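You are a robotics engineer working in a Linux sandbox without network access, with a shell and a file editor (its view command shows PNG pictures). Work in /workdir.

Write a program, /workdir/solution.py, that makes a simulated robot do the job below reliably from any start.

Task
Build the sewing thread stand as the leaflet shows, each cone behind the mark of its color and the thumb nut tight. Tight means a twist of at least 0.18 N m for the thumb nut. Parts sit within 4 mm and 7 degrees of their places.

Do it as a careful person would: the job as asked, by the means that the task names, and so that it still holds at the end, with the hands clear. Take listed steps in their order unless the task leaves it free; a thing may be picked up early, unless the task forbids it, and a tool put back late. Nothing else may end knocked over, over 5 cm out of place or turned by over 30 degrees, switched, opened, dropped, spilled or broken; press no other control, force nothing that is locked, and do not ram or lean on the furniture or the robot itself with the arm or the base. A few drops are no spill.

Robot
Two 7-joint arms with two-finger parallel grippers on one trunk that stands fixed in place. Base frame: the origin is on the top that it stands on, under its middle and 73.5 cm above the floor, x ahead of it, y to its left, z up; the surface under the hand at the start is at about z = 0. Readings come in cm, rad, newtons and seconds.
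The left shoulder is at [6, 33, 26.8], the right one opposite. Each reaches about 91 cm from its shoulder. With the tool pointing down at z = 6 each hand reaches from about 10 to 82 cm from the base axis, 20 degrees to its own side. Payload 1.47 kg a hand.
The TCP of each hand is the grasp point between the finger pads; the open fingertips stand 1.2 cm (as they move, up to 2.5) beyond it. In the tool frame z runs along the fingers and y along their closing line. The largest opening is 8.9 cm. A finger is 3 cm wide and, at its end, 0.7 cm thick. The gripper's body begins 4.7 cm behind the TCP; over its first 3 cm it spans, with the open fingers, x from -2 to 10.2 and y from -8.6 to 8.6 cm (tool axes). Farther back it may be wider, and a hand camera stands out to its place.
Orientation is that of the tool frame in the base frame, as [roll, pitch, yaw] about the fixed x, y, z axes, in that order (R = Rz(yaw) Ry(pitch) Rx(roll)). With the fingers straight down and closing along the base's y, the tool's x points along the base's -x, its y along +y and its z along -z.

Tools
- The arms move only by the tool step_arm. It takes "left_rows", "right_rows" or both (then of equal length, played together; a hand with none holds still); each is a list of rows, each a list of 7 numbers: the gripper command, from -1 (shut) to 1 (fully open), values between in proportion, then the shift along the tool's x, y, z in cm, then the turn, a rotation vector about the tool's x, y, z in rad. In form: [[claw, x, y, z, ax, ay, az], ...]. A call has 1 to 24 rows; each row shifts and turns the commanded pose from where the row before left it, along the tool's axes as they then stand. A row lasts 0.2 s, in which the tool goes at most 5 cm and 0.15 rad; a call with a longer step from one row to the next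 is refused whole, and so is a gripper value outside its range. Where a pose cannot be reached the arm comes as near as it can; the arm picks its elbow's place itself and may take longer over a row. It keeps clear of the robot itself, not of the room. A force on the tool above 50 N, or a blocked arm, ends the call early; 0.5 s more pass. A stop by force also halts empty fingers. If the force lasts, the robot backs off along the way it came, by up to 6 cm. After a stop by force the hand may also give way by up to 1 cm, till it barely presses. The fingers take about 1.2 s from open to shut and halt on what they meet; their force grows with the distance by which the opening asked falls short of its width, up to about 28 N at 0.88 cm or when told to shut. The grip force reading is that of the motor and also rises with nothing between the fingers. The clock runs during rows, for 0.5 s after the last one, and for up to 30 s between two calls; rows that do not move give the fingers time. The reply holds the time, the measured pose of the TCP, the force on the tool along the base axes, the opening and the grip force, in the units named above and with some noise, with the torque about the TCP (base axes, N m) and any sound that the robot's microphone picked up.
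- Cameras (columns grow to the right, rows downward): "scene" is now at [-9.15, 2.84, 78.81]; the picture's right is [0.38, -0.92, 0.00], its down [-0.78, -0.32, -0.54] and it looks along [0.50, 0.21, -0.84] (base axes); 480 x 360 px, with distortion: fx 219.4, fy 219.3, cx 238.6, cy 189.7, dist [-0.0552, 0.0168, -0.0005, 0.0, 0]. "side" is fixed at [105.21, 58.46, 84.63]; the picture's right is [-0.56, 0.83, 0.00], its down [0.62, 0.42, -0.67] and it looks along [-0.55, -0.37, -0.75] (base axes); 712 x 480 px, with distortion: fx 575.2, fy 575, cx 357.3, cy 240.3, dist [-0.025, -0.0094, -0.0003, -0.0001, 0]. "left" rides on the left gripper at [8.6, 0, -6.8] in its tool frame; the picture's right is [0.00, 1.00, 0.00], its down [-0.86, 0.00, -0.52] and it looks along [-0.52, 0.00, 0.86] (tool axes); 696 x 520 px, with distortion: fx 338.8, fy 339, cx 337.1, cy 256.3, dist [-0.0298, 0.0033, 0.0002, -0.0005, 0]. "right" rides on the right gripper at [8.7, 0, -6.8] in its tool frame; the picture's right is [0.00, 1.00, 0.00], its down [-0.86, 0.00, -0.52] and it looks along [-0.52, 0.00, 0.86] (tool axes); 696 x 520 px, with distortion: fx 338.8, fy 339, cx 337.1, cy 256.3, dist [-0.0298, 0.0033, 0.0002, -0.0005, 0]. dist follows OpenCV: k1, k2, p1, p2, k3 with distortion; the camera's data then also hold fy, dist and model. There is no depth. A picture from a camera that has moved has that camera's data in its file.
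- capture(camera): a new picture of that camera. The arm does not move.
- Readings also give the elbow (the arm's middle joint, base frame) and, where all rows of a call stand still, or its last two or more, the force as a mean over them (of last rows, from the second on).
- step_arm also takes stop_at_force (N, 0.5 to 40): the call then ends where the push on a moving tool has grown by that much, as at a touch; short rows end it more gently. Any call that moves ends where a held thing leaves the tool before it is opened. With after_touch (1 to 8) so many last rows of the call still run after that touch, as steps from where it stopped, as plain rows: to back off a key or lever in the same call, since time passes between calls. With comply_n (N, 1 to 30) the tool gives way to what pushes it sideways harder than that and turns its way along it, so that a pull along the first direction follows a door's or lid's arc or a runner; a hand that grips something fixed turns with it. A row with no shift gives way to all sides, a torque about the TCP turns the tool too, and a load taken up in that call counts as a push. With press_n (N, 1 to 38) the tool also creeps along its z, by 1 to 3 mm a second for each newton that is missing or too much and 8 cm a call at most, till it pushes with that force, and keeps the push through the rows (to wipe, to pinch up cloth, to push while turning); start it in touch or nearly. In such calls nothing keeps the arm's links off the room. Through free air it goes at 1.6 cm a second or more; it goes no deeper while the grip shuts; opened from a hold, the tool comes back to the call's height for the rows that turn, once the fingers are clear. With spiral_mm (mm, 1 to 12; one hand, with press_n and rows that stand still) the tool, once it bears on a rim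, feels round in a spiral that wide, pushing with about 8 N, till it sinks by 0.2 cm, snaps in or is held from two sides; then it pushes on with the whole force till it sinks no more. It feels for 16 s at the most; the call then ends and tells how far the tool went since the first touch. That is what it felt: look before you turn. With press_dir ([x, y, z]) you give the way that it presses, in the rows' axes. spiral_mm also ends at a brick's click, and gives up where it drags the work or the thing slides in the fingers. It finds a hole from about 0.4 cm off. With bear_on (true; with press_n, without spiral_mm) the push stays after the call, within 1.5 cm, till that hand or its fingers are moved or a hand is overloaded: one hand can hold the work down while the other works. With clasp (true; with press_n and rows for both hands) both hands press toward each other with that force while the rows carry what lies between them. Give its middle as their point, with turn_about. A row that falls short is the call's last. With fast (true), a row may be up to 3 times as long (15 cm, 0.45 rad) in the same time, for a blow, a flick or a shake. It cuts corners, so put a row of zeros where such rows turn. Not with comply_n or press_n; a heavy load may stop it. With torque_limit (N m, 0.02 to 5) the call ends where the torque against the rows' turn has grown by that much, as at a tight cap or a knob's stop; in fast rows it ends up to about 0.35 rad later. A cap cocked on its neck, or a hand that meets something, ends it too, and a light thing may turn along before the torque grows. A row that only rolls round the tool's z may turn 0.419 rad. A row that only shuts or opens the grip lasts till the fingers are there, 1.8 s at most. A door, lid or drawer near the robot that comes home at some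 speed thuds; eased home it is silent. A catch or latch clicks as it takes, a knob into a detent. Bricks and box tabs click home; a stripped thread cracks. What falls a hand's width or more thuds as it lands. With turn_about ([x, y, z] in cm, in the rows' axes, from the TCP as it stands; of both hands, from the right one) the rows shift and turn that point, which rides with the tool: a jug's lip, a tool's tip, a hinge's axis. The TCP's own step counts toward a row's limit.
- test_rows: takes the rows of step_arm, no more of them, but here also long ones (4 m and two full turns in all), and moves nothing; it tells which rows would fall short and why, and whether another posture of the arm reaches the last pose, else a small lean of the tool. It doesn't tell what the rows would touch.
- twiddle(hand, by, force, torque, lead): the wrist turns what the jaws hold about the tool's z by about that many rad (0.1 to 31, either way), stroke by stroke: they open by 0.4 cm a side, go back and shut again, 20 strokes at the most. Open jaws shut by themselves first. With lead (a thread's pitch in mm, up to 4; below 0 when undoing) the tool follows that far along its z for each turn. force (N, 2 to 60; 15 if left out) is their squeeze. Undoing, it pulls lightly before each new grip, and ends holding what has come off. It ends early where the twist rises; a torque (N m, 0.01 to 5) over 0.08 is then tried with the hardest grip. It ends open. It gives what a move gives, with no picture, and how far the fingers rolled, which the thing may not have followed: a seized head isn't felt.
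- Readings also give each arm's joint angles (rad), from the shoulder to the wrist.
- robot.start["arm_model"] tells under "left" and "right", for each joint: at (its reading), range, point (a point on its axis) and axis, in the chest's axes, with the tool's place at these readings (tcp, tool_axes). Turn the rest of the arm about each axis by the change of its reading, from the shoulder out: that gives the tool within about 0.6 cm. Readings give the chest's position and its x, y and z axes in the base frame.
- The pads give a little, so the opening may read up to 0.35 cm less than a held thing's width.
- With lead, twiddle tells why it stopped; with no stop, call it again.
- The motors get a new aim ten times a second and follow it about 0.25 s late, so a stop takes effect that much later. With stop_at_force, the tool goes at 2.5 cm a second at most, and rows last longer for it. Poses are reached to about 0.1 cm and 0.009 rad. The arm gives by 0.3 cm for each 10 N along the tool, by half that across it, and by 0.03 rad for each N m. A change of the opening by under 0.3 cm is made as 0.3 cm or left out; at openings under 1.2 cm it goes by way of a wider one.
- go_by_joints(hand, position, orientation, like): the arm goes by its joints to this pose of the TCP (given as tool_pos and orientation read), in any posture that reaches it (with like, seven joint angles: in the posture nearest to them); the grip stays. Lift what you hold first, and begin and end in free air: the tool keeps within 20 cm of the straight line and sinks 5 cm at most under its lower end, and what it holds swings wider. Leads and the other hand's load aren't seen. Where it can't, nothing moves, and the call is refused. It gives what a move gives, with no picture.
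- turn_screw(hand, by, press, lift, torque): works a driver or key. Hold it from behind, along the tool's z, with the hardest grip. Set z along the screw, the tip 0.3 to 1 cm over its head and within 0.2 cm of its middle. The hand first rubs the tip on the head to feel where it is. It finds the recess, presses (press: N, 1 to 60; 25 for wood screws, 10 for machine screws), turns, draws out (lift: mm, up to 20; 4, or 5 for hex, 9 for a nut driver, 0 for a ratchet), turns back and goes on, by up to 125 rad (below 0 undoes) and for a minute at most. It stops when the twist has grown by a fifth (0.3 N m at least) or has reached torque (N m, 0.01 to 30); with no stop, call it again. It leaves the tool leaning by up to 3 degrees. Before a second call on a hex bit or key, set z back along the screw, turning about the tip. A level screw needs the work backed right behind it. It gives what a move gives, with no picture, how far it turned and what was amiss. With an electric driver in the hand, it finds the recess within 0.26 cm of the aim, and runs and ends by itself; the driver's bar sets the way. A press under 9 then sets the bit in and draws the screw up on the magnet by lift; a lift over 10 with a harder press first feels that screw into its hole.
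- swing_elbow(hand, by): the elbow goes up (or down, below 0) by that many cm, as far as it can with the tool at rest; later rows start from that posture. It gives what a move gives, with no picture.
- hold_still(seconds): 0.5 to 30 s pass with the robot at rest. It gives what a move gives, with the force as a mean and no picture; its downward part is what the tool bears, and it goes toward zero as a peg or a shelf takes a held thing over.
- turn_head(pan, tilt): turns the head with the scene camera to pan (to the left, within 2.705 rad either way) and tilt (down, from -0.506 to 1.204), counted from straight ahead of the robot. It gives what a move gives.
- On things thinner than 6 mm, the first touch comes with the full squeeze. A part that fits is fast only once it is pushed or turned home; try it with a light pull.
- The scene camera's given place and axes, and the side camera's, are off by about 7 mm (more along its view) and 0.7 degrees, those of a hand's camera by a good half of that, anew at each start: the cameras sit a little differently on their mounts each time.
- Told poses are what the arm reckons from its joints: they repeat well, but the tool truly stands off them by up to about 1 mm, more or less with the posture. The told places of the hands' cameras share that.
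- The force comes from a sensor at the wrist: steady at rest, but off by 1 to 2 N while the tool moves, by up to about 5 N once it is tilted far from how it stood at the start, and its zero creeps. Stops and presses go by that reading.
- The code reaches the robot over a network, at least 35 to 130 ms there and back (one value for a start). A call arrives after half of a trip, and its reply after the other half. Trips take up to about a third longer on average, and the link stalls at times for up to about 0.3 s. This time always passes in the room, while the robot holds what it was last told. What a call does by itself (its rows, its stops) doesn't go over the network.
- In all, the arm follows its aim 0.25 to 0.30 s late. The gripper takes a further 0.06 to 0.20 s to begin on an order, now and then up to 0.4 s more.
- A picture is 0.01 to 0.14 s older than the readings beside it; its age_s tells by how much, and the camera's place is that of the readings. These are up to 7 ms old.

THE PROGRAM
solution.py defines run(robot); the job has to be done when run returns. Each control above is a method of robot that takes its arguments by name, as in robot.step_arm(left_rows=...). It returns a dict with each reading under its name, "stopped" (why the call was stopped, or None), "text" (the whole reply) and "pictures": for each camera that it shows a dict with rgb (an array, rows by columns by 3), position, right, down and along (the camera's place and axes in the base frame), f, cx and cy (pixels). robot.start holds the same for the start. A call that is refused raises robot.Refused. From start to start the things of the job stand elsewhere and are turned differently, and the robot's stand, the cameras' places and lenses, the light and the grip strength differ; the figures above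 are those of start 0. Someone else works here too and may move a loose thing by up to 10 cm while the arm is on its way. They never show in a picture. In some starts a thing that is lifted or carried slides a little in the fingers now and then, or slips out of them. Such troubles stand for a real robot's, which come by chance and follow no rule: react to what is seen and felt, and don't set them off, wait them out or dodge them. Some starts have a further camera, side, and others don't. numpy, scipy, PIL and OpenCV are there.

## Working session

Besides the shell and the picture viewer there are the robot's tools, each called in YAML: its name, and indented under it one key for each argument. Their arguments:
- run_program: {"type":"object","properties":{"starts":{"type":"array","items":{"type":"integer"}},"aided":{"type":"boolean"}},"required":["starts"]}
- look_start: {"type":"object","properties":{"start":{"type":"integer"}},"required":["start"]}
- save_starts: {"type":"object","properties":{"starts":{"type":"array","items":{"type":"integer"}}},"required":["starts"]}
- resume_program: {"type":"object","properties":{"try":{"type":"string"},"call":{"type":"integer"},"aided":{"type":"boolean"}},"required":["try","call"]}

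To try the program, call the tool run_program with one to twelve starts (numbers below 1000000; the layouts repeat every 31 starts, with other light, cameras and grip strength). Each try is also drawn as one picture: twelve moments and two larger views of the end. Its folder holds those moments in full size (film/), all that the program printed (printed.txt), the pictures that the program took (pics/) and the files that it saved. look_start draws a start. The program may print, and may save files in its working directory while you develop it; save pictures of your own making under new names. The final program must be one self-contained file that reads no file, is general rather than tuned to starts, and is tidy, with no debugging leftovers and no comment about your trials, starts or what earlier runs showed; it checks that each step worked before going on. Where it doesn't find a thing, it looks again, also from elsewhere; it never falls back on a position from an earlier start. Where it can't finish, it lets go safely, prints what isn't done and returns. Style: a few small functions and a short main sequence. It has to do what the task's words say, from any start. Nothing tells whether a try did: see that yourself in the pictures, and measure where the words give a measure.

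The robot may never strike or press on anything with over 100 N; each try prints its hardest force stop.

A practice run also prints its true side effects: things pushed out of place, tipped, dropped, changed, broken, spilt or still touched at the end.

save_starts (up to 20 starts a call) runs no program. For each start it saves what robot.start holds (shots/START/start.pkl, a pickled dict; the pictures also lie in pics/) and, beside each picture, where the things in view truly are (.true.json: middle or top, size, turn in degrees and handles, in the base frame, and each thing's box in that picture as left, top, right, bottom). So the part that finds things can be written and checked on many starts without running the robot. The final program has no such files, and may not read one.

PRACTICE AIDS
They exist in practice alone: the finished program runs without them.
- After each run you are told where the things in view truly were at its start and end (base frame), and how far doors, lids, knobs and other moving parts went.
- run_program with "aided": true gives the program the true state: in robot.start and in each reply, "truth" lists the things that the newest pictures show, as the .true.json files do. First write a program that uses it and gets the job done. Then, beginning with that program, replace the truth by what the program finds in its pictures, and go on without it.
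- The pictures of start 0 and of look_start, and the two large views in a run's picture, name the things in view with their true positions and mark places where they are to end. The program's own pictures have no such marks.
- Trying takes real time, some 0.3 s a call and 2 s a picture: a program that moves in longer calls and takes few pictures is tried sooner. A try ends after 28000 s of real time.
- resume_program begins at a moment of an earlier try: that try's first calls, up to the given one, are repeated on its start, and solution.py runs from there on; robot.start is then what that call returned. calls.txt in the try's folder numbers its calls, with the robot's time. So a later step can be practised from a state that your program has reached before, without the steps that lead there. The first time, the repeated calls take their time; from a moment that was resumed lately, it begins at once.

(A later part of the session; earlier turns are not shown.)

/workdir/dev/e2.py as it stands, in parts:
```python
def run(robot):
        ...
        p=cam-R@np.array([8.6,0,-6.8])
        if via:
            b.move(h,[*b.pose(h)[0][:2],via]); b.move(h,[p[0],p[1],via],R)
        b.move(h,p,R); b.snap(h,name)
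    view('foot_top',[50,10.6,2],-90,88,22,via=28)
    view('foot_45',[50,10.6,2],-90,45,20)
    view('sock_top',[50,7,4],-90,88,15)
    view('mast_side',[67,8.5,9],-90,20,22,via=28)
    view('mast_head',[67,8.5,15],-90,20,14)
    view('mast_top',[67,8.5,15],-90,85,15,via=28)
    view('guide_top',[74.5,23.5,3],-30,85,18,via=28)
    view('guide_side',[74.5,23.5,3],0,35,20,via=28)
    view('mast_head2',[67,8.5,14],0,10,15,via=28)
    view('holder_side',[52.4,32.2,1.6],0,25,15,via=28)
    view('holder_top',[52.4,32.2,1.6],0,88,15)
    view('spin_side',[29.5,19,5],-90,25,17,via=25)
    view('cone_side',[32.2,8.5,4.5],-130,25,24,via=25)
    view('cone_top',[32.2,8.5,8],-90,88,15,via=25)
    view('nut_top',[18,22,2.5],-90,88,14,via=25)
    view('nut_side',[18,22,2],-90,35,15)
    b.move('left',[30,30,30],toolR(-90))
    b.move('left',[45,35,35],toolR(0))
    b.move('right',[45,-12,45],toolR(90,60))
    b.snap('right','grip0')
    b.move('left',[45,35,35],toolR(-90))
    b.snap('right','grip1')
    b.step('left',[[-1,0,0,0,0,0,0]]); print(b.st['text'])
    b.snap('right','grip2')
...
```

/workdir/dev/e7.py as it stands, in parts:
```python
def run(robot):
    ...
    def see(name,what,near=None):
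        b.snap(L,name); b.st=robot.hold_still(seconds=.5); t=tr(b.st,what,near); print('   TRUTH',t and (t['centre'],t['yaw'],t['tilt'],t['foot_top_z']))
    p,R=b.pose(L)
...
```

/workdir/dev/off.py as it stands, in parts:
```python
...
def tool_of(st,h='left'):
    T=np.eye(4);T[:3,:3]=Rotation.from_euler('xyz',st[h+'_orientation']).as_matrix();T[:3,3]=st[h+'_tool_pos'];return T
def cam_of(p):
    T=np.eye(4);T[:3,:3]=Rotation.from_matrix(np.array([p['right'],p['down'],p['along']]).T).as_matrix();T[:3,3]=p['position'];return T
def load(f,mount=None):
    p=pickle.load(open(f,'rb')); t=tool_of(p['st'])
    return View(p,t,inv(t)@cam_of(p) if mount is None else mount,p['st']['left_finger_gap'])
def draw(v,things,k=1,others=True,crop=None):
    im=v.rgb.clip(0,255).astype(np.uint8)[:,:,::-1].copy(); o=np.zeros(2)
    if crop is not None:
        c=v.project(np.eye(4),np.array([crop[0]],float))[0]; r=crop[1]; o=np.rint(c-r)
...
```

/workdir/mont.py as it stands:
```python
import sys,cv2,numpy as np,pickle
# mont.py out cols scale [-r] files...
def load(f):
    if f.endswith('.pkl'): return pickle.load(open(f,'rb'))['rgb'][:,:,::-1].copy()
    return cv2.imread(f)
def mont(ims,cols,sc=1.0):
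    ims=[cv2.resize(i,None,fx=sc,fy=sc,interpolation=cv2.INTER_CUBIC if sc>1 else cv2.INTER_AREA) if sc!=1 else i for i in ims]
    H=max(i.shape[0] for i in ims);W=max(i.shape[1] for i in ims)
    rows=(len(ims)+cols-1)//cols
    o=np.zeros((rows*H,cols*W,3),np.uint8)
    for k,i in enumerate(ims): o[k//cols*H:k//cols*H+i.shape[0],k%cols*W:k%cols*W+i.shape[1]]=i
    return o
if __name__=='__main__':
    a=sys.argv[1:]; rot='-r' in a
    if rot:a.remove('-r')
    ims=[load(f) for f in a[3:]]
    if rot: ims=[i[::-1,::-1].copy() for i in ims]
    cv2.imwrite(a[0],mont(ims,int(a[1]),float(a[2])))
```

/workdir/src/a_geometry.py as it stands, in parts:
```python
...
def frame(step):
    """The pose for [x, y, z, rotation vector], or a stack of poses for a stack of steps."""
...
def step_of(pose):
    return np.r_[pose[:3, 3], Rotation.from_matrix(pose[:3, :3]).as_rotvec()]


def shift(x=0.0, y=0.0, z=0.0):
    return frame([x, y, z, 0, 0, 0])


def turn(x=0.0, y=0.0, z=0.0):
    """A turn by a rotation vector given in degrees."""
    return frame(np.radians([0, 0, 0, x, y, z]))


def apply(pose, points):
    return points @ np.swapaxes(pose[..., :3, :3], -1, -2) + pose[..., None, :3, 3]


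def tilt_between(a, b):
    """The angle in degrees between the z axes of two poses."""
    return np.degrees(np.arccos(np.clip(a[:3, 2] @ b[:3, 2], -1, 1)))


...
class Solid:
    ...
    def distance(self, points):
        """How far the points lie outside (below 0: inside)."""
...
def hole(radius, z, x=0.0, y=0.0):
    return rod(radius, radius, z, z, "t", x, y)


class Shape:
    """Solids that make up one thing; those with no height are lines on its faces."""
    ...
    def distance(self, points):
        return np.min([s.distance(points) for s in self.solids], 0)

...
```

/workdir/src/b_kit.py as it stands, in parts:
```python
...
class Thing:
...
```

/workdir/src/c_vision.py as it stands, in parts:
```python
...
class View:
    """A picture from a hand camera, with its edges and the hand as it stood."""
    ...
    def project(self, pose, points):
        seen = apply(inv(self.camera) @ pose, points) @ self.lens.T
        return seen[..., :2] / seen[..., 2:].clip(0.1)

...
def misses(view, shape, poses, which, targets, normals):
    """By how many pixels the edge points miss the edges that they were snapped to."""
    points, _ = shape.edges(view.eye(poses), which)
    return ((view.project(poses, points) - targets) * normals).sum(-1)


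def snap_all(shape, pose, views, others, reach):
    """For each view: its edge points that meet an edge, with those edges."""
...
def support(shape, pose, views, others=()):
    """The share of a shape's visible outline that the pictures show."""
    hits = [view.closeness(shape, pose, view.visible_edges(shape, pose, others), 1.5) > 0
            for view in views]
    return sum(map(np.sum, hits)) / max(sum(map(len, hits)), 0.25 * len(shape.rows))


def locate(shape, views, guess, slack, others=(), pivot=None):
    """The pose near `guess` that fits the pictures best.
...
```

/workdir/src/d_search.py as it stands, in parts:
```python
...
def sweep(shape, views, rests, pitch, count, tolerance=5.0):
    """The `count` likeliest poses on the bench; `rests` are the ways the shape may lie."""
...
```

```bash
cd /workdir; cat > dev/t2.py <<'E'
exec(open('/workdir/dev/off.py').read())
cal=pickle.load(open('dev/cal.pkl','rb'))
up=[shift(z=z) for z in (0,.9)]; tilted=[shift(z=.7)@turn(z=a)@turn(x=19) for a in range(0,360,45)]
K={'leaflet':(LEAFLET,[turn(z=a)@turn(x=62) for a in range(120,241,3)],1.,8.,[1,1,.3,.08,.03,.03],3),
 'board':(BOARD,[turn(z=a) for a in range(0,360,2)],1.5,10.,[1,1,.3,.005,.005,.02],3),
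 'cone':(CONE,up,.6,5.,[.4,.4,.4,.04,.04,0],7),
 'guide':(GUIDE,[shift(z=2.1)@turn(z=a) for a in range(0,180,5)],.8,6.,[.6,.4,.5,.03,.02,.05],3),
 'mast':(MAST,[shift(z=.9)@turn(z=a) for a in range(0,180,15)],.6,6.,[.4,.4,.3,.02,.02,.1],4),
 'holder':(HOLDER,up+tilted,.6,5.,[.4,.4,.4,.15,.15,0],8),
 'nut':(NUT,up,.5,4.,[.3,.3,.4,.05,.05,0],5),
 'spindle':(SPINDLE,up[1:],.3,3.,[.2,.2,.2,.02,.02,0],8)}
for d in [f'runs/011_start{s}' for s in sys.argv[1].split(',')]:
    T=pickle.load(open(d+'/truth.pkl','rb')); m,f=cal[d]; m=m@shift(z=-(0.9-(f@shift(y=-2))[2,3])); f=shift(z=.9-f[2,3])@f
    V=[load(d+'/v%d.pkl'%i,m) for i in range(7)]
    things=[Thing('foot',FOOT,f)]
    print('==',d)
    for k,(sh,rests,pitch,tol,slack,n) in K.items():
        t0=time.time(); C=sweep(sh,V,rests,pitch,40,tol); t1=time.time()
        C=[c for c in C if all(t.shape.distance(apply(inv(t.pose)@c,np.array([[0,0,sh.height/2]])))[0]>0.1 for t in things if t.name!='board')][:n]
        oth=[t for t in things if t.name!='board']
        P=[locate(sh,V,c,slack,oth) for c in C]; S=[support(sh,p,V,oth) for p in P]
        tt=[t for t in T if (k in t['name'] and not(k=='cone' and 'holder' in t['name']))]
        o=''
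        for p,s in zip(P,S):
            c=(p@shift(z=sh.height/2))[:3,3]; e=min([c-t['centre'] for t in tt],key=norm) if tt else c*0+9
            if k in('board','leaflet'): o+=' %.2f%s'%(s,step_of(p)) if p is P[np.argmax(S)] else ' %.2f'%s; ok=p is P[np.argmax(S)]
            else: ok=norm(e)<1; o+=' %.2f'%s+(str((e*10).round().astype(int))+'t%d'%tilt_between(p,np.eye(4)) if ok else 'x')
            if ok: things.append(Thing(k,sh,p))
        print(k,'%.1f %.1f'%(t1-t0,time.time()-t1),o)
    cv2.imwrite('/tmp/a.png',mont([draw(V[i],things,1.4) for i in (0,3,4,5)],2))
E
python dev/t2.py 1,24
```

```text
== runs/011_start1
leaflet 3.7 0.5  0.93[52.46 -1.97  0.43  0.01  1.6   2.68] 0.93 0.73
board 6.8 1.2  0.53[51.15 17.81 -0.01  0.    0.    0.07] 0.25 0.14
cone 0.9 1.9  0.93[0 0 2]t0 0.80[0 0 2]t0 0.85[1 1 3]t0 0.75[-1  0  0]t2 0.48x 0.54x 0.50x
guide 4.8 1.3  0.73[ 0 -1  0]t0 0.39x 0.40x
mast 2.9 2.2  0.51[0 1 0]t0 0.71[-1  0  0]t0 0.70[-1  1  0]t0 0.14x
holder 2.5 3.8  0.75[1 0 0]t0 0.77[0 0 0]t0 0.32x 0.36x 0.34x 0.73[ 1  0 -1]t0 0.87[ 1 -1  2]t0 0.32x
nut 1.0 2.2  0.00x 0.87[ 1 -1  2]t1 0.08x 0.36x 0.63x
spindle 1.1 3.1  0.63[0 0 0]t0 0.57[0 0 1]t0 0.57[0 0 0]t0 0.29x 0.43x 0.32x 0.35x 0.42x
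== runs/011_start24
leaflet 3.4 0.5  0.86[50.64 -2.15  0.16  0.05 -1.59 -2.65] 0.46 0.53
board 6.4 1.1  0.34 0.24 0.48[50.33 17.97 -0.28  0.   -0.    0.04]
cone 0.8 1.8  0.92[0 0 2]t0 0.92[0 0 2]t1 0.83[1 1 0]t1 0.78[0 0 0]t0 0.81[-1  1  0]t2 0.42x 0.39x
guide 4.5 1.1  0.67[ 0  1 -1]t0 0.32x 0.30x
mast 2.3 2.1  0.61[-1  1  0]t0 0.20x 0.23x 0.33x
holder 2.4 3.4  0.81[0 0 0]t0 0.86[0 1 4]t0 0.81[1 0 1]t22 0.06x 0.30x 0.32x 0.29x 0.31x
nut 1.0 2.0  0.88[1 0 2]t1 0.00x 0.00x 0.38x 0.38x
spindle 0.9 2.7  0.61[1 0 0]t0 0.60[1 1 0]t0 0.39x 0.21x 0.52[2 0 2]t0 0.32x 0.31x 0.29x
```

View /tmp/a.png

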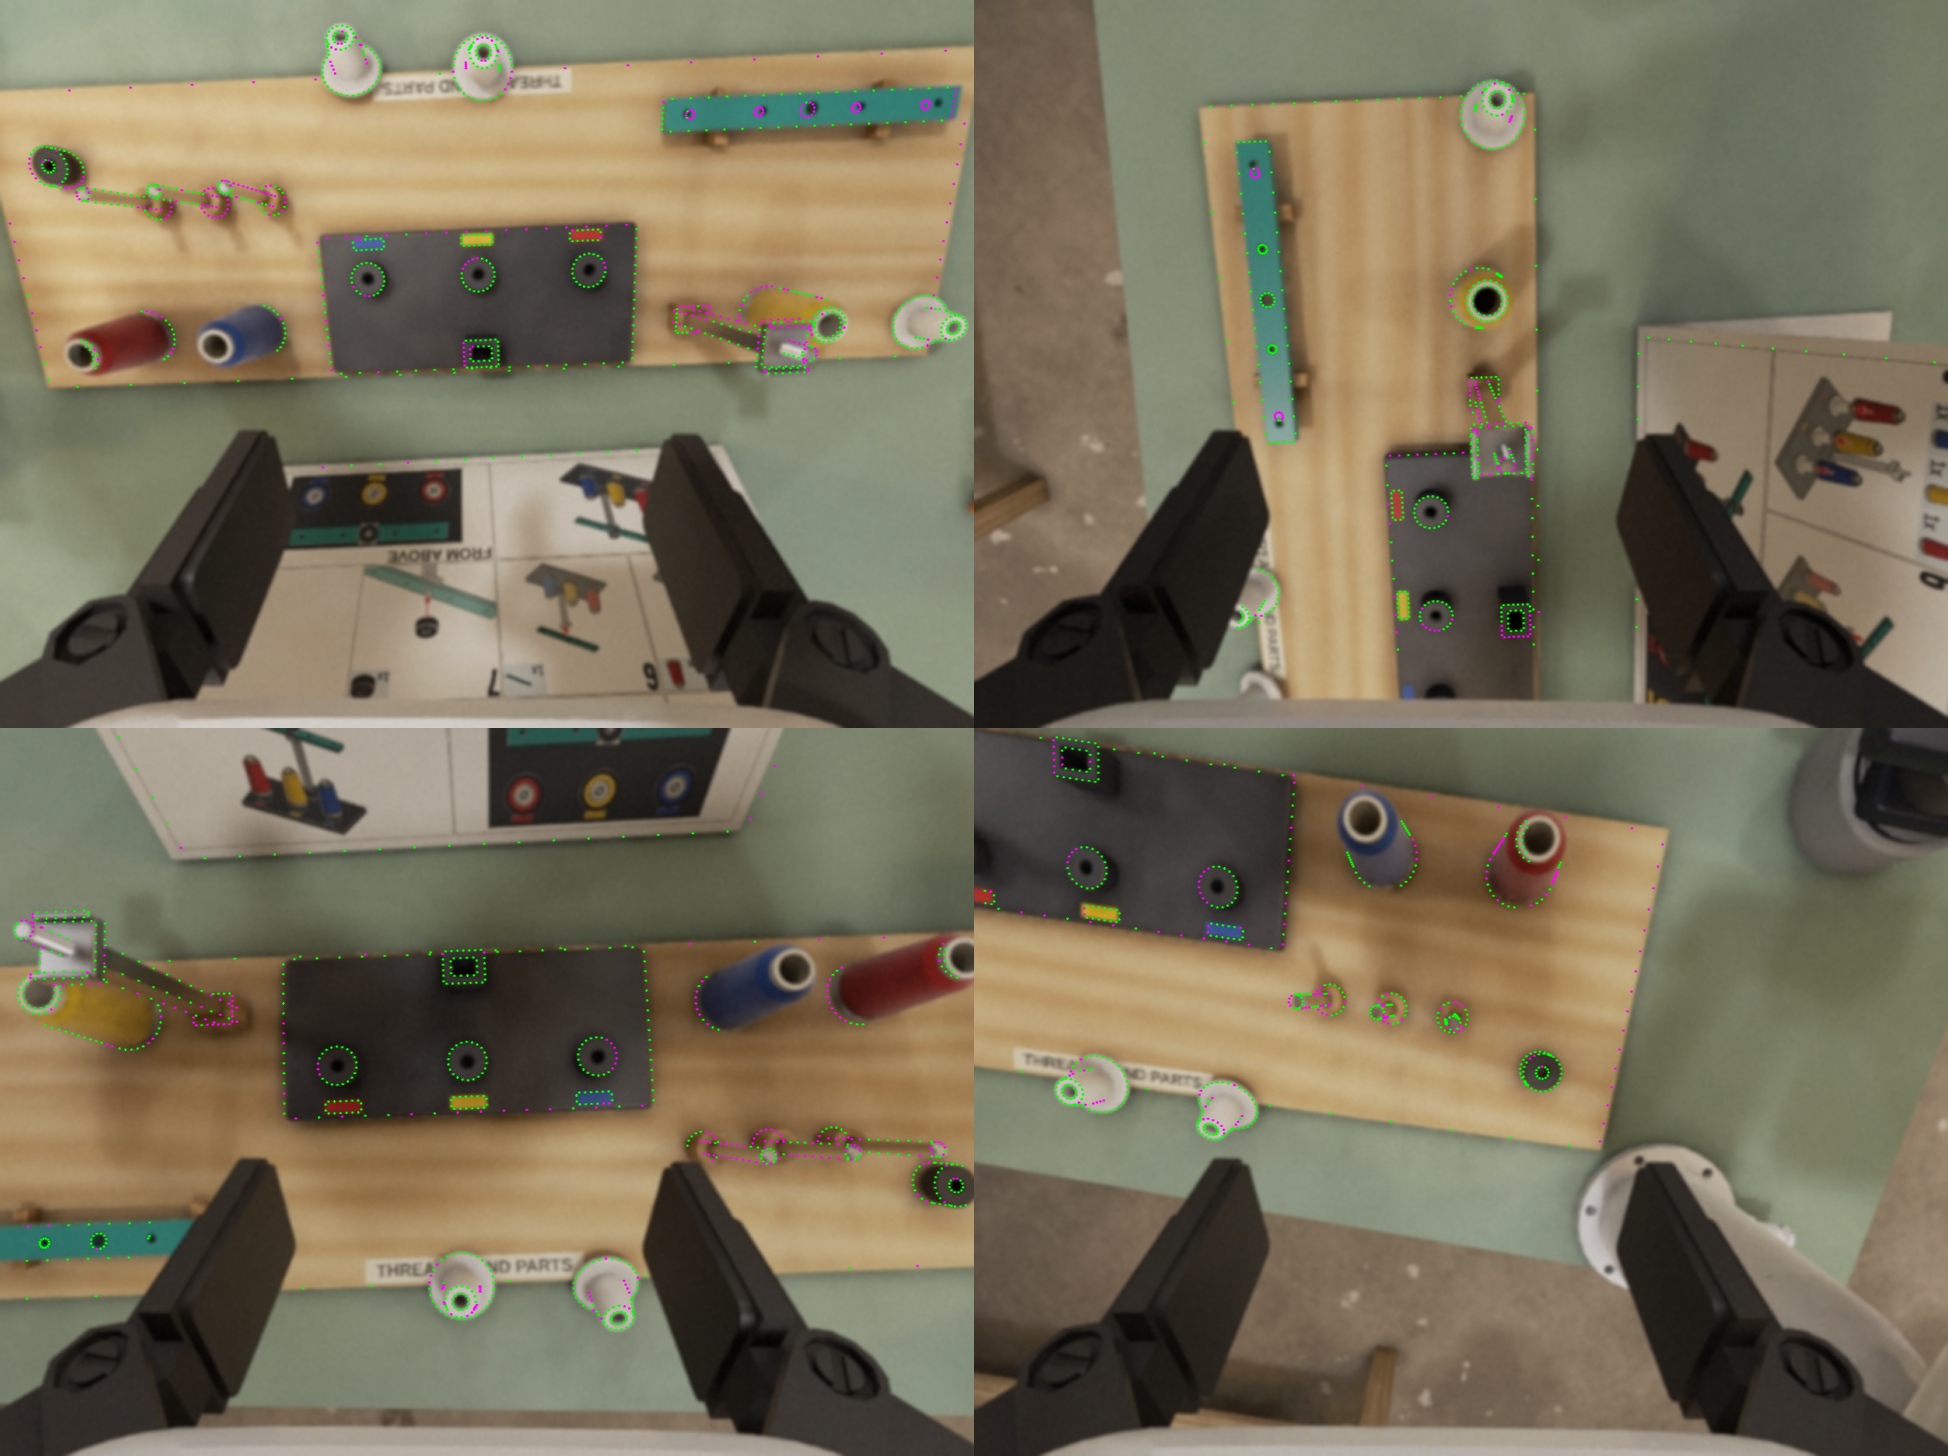

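```bash
cd /workdir; cat > dev/dims.py <<'E'
exec(open('/workdir/dev/off.py').read())
files=[f for f in sorted(glob.glob('runs/004_start0/*.pkl')+glob.glob('runs/005_start0/c*a.pkl')+glob.glob('runs/011_start0/v*.pkl')) if 'grip' not in f]
V=[load(f) for f in files]
cal=pickle.load(open('dev/cal.pkl','rb')); m,f=cal['runs/011_start0']
_sp=spread; REC=[];IDX=[0]
def spread(c):
    if IDX[0] is None: return _sp(c)
    if IDX[0]>=len(REC): REC.append(int(c))
    IDX[0]+=1; return _sp(REC[IDX[0]-1])
def build(fn,p):
    IDX[0]=0; s=fn(**p); IDX[0]=None; return s
IDX[0]=None
def fitdims(name,fn,p0,poses,views,slack,others=(),mount=False,show=None):
    REC.clear(); keys=list(p0); n=len(keys); sh=build(fn,p0)
    poses=[locate(sh,views,p,slack,others) for p in poses]
    x=np.zeros(n+6*len(poses)+6); m0=views[0].mount; v0=np.array([p0[k] for k in keys])
    def un(x):
        if mount:
            for v in views: v.mount=m0@frame(x[-6:])
        return build(fn,dict(zip(keys,v0+x[:n]))),[p@frame(x[n+6*i:n+6*i+6]) for i,p in enumerate(poses)]
    for reach in (3,2.5,2,1.5,1.5):
        sh,P=un(x); M=[snap_all(sh,p,views,others,reach) for p in P]
        def res(x):
            sh,P=un(x); return np.hstack([x*3]+[misses(v,sh,p,*k) for p,ms in zip(P,M) for v,k in zip(views,ms) if len(k[0])])
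        x=least_squares(res,x,loss='cauchy',f_scale=.6,max_nfev=6).x
    sh,P=un(x); r=res(x)[len(x):]
    print(name,{k:round(float(a),2) for k,a in zip(keys,v0+x[:n])},'med %.2f'%np.median(abs(r)),[step_of(p)*[1,1,1,57,57,57] for p in P],'sup',[round(float(support(sh,p,views,others)),2) for p in P])
    return sh,P
for v in V: v.mount=m
def foot(L,W,cy,pz,sw,sh,ow,oh,sz,sy,br,bz,hr,hz,mw,mh,my):
    return Shape(box(L,W,0,pz,"t",y=cy),box(ow,oh,1.4,sz,"t",y=sy),box(sw,sh,sz,sz,"t",y=sy),*[rod(br,br,1.4,bz,"t",x) for x in BOSSES],*[hole(hr,bz,x) for x in BOSSES],*[box(mw,mh,1.4,1.4,"t",x,my) for x in BOSSES])
FS,(F,)=fitdims('foot',foot,dict(L=25,W=11,cy=-2.2,pz=1.35,sw=1.68,sh=1.16,ow=2.67,oh=2.14,sz=3.6,sy=-6,br=1.26,bz=2.72,hr=.47,hz=0,mw=2.4,mh=.8,my=2.65),[f],V,[.2,.2,.2,.01,.01,.01],mount=True)
print(step_of(inv(m)@V[0].mount)); pickle.dump(V[0].mount,open('dev/m0.pkl','wb'))
O=[Thing('foot',FS,F),Thing('m',MAST,shift(67,8.5,.9)),Thing('c',CONE,shift(74,8.5,.9))]
def holder(fr,fz,r1,r2,tz,hr): return Shape(rod(fr,fr,0,fz,"t"),rod(r1,r1,fz,1.8,"s"),rod(r1,r2,1.8,tz,"ts"),hole(hr,tz))
T=pickle.load(open('runs/011_start0/truth.pkl','rb'))
def at(n): return [shift(*t['centre'][:2],t['foot_top_z'][0]) for t in T if n in t['name']]
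print([t['centre'] for t in T if 'holder' in t['name'] or 'mini' in t['name']])
R={}
R['h']=fitdims('holder',holder,dict(fr=2.2,fz=.35,r1=1.24,r2=.95,tz=3.2,hr=.49),at('holder'),V,[.1,.1,.03,.01,.01,0],O)
def cone(br,r1,r2,tr,tz,hr): return Shape(rod(br,br,0,.5,"b"),rod(r1,r2,.5,6.3,"s"),rod(1.7,1.25,6.3,6.7),rod(tr,tr,6.7,tz,"t"),hole(hr,tz))
R['c']=fitdims('cone',cone,dict(br=2.2,r1=2.15,r2=1.7,tr=1.2,tz=7.1,hr=.9),at('mini'),V,[.1,.1,.03,.01,.01,0],O[:2])
def guide(L,W,hr,sr,x1,x2): return Shape(box(L,W,0,.8,"t"),hole(hr,.8),*[hole(sr,.8,x) for x in(-x2,-x1,x1,x2)])
R['g']=fitdims('guide',guide,dict(L=21,W=2.2,hr=.5,sr=.3,x1=3.5,x2=9),at('guide'),V,[.1,.1,.03,.01,.01,.01])
def nut(r,tz,hr): return Shape(rod(r,r,0,tz,"tbs"),hole(hr,tz))
R['n']=fitdims('nut',nut,dict(r=1.38,tz=1.6,hr=.45),at('nut'),V,[.1,.1,.03,.01,.01,0])
def spin(r,tr,tz): return Shape(rod(r,r,0,7.85,"s"),rod(r,tr,7.85,tz,"t"))
R['s']=fitdims('spindle',spin,dict(r=.4,tr=.36,tz=8),at('spindle'),V,[.05,.05,.03,.005,.005,0],[Thing('b',BOARD,shift(50,16))])
def mast(a,b,L,W,z0,fz,lz,lw,sr,sz): return Shape(box(a,b,0,z0,"s"),box(L,W,z0,fz,"b"),box(L,W-2*lw,fz,fz,"t"),*[box(L,lw,fz,lz,"t",y=y*(W-lw)/2) for y in(-1,1)],rod(sr,sr,fz,sz,"ts"))
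R['m']=fitdims('mast',mast,dict(a=1.6,b=1.,L=2.4,W=2.9,z0=13,fz=13.5,lz=13.9,lw=.28,sr=.375,sz=15.5),at('mast'),V,[.05,.05,.03,.005,.005,.01],[Thing('b',BOARD,shift(50,16))])
def board(L,W,z,bl,bw,bz,cr,cz): return Shape(box(L,W,0,z,"t"),box(bl,bw,.9,bz,"t",17,-7.5),*[rod(cr,cr,.9,cz,"t",x,3) for x in(-16,-20.5,-25)])
R['b']=fitdims('board',board,dict(L=76,W=23.5,z=.9,bl=2.6,bw=2.1,bz=3.1,cr=1.1,cz=2),[shift(50,16)],V,[.1,.1,.03,.002,.002,.002],O)
def leaf(L): return Shape(box(L,28,-6,0,"t",y=14))
R['l']=fitdims('leaflet',leaf,dict(L=42),[shift(51,-2.5,.2)@turn(z=192)@turn(x=62)],V,[1,1,.3,.08,.03,.03])
p=R['l'][1][0]; print(p,tilt_between(p,np.eye(4)))
ims=[]
for k,fn,c,r in [('m','mast_head',[67,8.5,15],70),('m','mast_head2',[67,8.5,15],70),('m','mast_top',[67,8.5,15],70),('s','spin_side',[29.5,19,7],70),('n','nut_side',[18,22,2],70),('h','holder_side',None,70),('c','cone_side',None,140),('g','guide_side',[74.5,23.5,2.9],140)]:
    v=V[files.index(f'runs/004_start0/{fn}.pkl')]; sh,P=R[k]
    if c is None: c=(min(P,key=lambda p:norm(v.project(p,np.zeros((1,3)))[0]-[348,260]))@shift(z=sh.height/2))[:3,3]
    ims.append(draw(v,[Thing(k,sh,p) for p in P],245/r,crop=(c,r)))
cv2.imwrite('/tmp/a.png',mont(ims,4))
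E
time python dev/dims.py
```

```text
Traceback (most recent call last):
  File "/workdir/dev/dims.py", line 3, in <module>
    V=[load(f) for f in files]
       ~~~~^^^
  File "<string>", line 9, in load
  File "<string>", line 5, in tool_of
KeyError: 'left_orientation'

real	0m0.522s
user	0m0.606s
sys	0m0.063s
```

View /tmp/a.png

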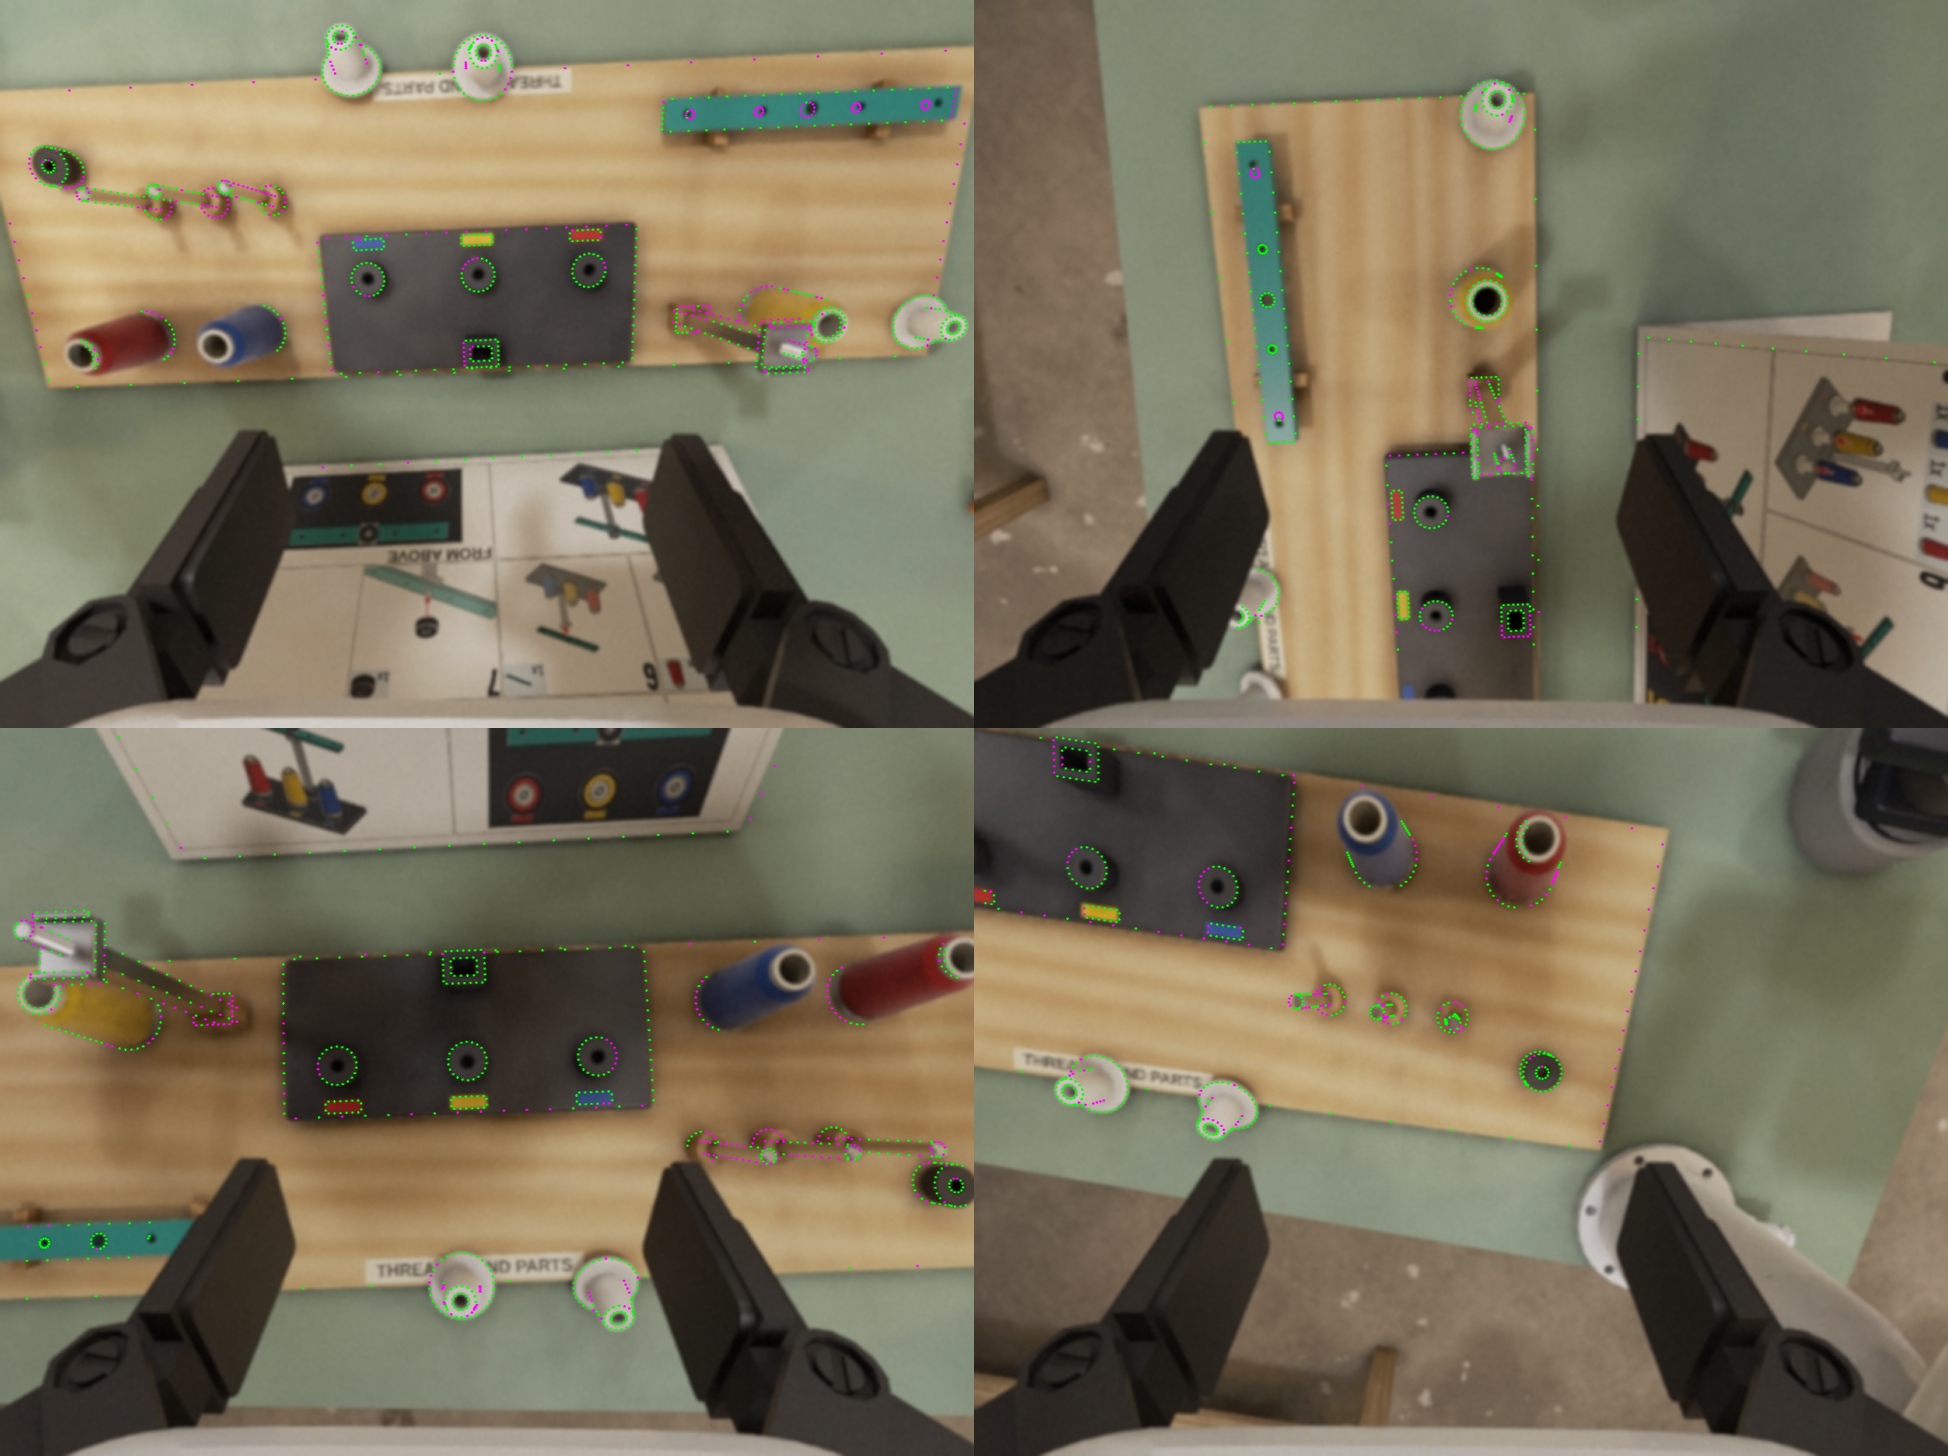

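```bash
cd /workdir; python - <<'E'
s=open('dev/off.py').read()
s=s.replace("p=pickle.load(open(f,'rb')); t=tool_of(p['st'])\n","""p=pickle.load(open(f,'rb'))
    if 'left_orientation' not in p['st']:
        m=frame([8.63,0,-6.75,-.4265,-.4243,1.5297]); t=shift(.01,.1,.03)@cam_of(p)@inv(m); return View(p,t,m if mount is None else mount,8.88)
    t=tool_of(p['st'])
""")
open('dev/off.py','w').write(s)
E
time python dev/dims.py
```

```text
foot {'L': 24.93, 'W': 11.22, 'cy': -2.13, 'pz': 1.16, 'sw': 1.67, 'sh': 1.19, 'ow': 2.66, 'oh': 2.15, 'sz': 3.56, 'sy': -5.98, 'br': 1.22, 'bz': 2.65, 'hr': 0.45, 'hz': 0.0, 'mw': 2.43, 'mh': 0.83, 'my': 2.63} med 0.28 [array([49.97, 12.68,  0.92,  0.02, -0.03, -0.02])] sup [0.92]
[-0.11 -0.06  0.1  -0.    0.    0.  ]
[[85.4, 6.7, 2.5], [22.9, 7.1, 4.5], [52.4, 32.2, 1.6], [74.0, 8.5, 4.5], [12.7, 23.9, 2.5], [32.2, 8.5, 4.5]]
holder {'fr': 2.21, 'fz': 0.23, 'r1': 1.23, 'r2': 0.96, 'tz': 3.06, 'hr': 0.47} med 0.26 [array([85.39,  6.66,  1.05, -0.29, -0.11,  1.6 ]), array([52.35, 32.18,  0.16, -0.41,  0.07, -3.52]), array([12.65, 23.91,  1.07, -0.22,  0.33, -1.23])] sup [0.9, 0.88, 0.95]
cone {'br': 2.13, 'r1': 2.16, 'r2': 1.69, 'tr': 1.17, 'tz': 7.28, 'hr': 0.87} med 0.34 [array([22.88,  7.15,  0.85,  0.24, -0.14,  5.79]), array([73.98,  8.52,  0.81,  0.27,  0.06, -0.43]), array([32.18,  8.51,  0.82,  0.06, -0.08, -0.98])] sup [0.92, 0.85, 0.96]
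guide {'L': 20.99, 'W': 2.19, 'hr': 0.45, 'sr': 0.27, 'x1': 3.49, 'x2': 8.98} med 0.31 [array([74.48, 23.47,  2.08,  0.45, -0.03, -0.13])] sup [0.95]
nut {'r': 1.39, 'tz': 1.53, 'hr': 0.45} med 0.46 [array([17.96, 22.05,  0.96,  0.56, -0.28,  1.12])] sup [0.82]
spindle {'r': 0.39, 'tr': 0.4, 'tz': 7.94} med 0.43 [array([33.96, 18.98,  0.83, -0.34,  0.23,  7.42]), array([29.47, 19.03,  0.84,  0.04, -0.04, -6.27]), array([24.95, 18.99,  0.87, -0.4 ,  0.32,  0.38])] sup [0.71, 0.72, 0.72]
mast {'a': 1.55, 'b': 1.0, 'L': 2.4, 'W': 2.85, 'z0': 13.03, 'fz': 13.5, 'lz': 13.9, 'lw': 0.26, 'sr': 0.4, 'sz': 15.43} med 0.46 [array([66.98,  8.52,  0.82,  0.12,  0.07,  0.21])] sup [0.76]
board {'L': 75.93, 'W': 23.47, 'z': 0.94, 'bl': 2.72, 'bw': 2.23, 'bz': 3.14, 'cr': 1.14, 'cz': 1.86} med 0.41 [array([49.97, 15.99, -0.09, -0.05,  0.02, -0.03])] sup [0.58]
leaflet {'L': 42.03} med 0.24 [array([  51.03,   -2.19,    0.52,    8.77,  -84.86, -145.69])] sup [0.93]
[[-0.98  0.1  -0.18 51.03]
 [-0.21 -0.48  0.85 -2.19]
 [ 0.    0.87  0.49  0.52]
 [ 0.    0.    0.    1.  ]] 60.43037035637214
real	0m54.958s
user	1m10.969s
sys	0m0.907s
```

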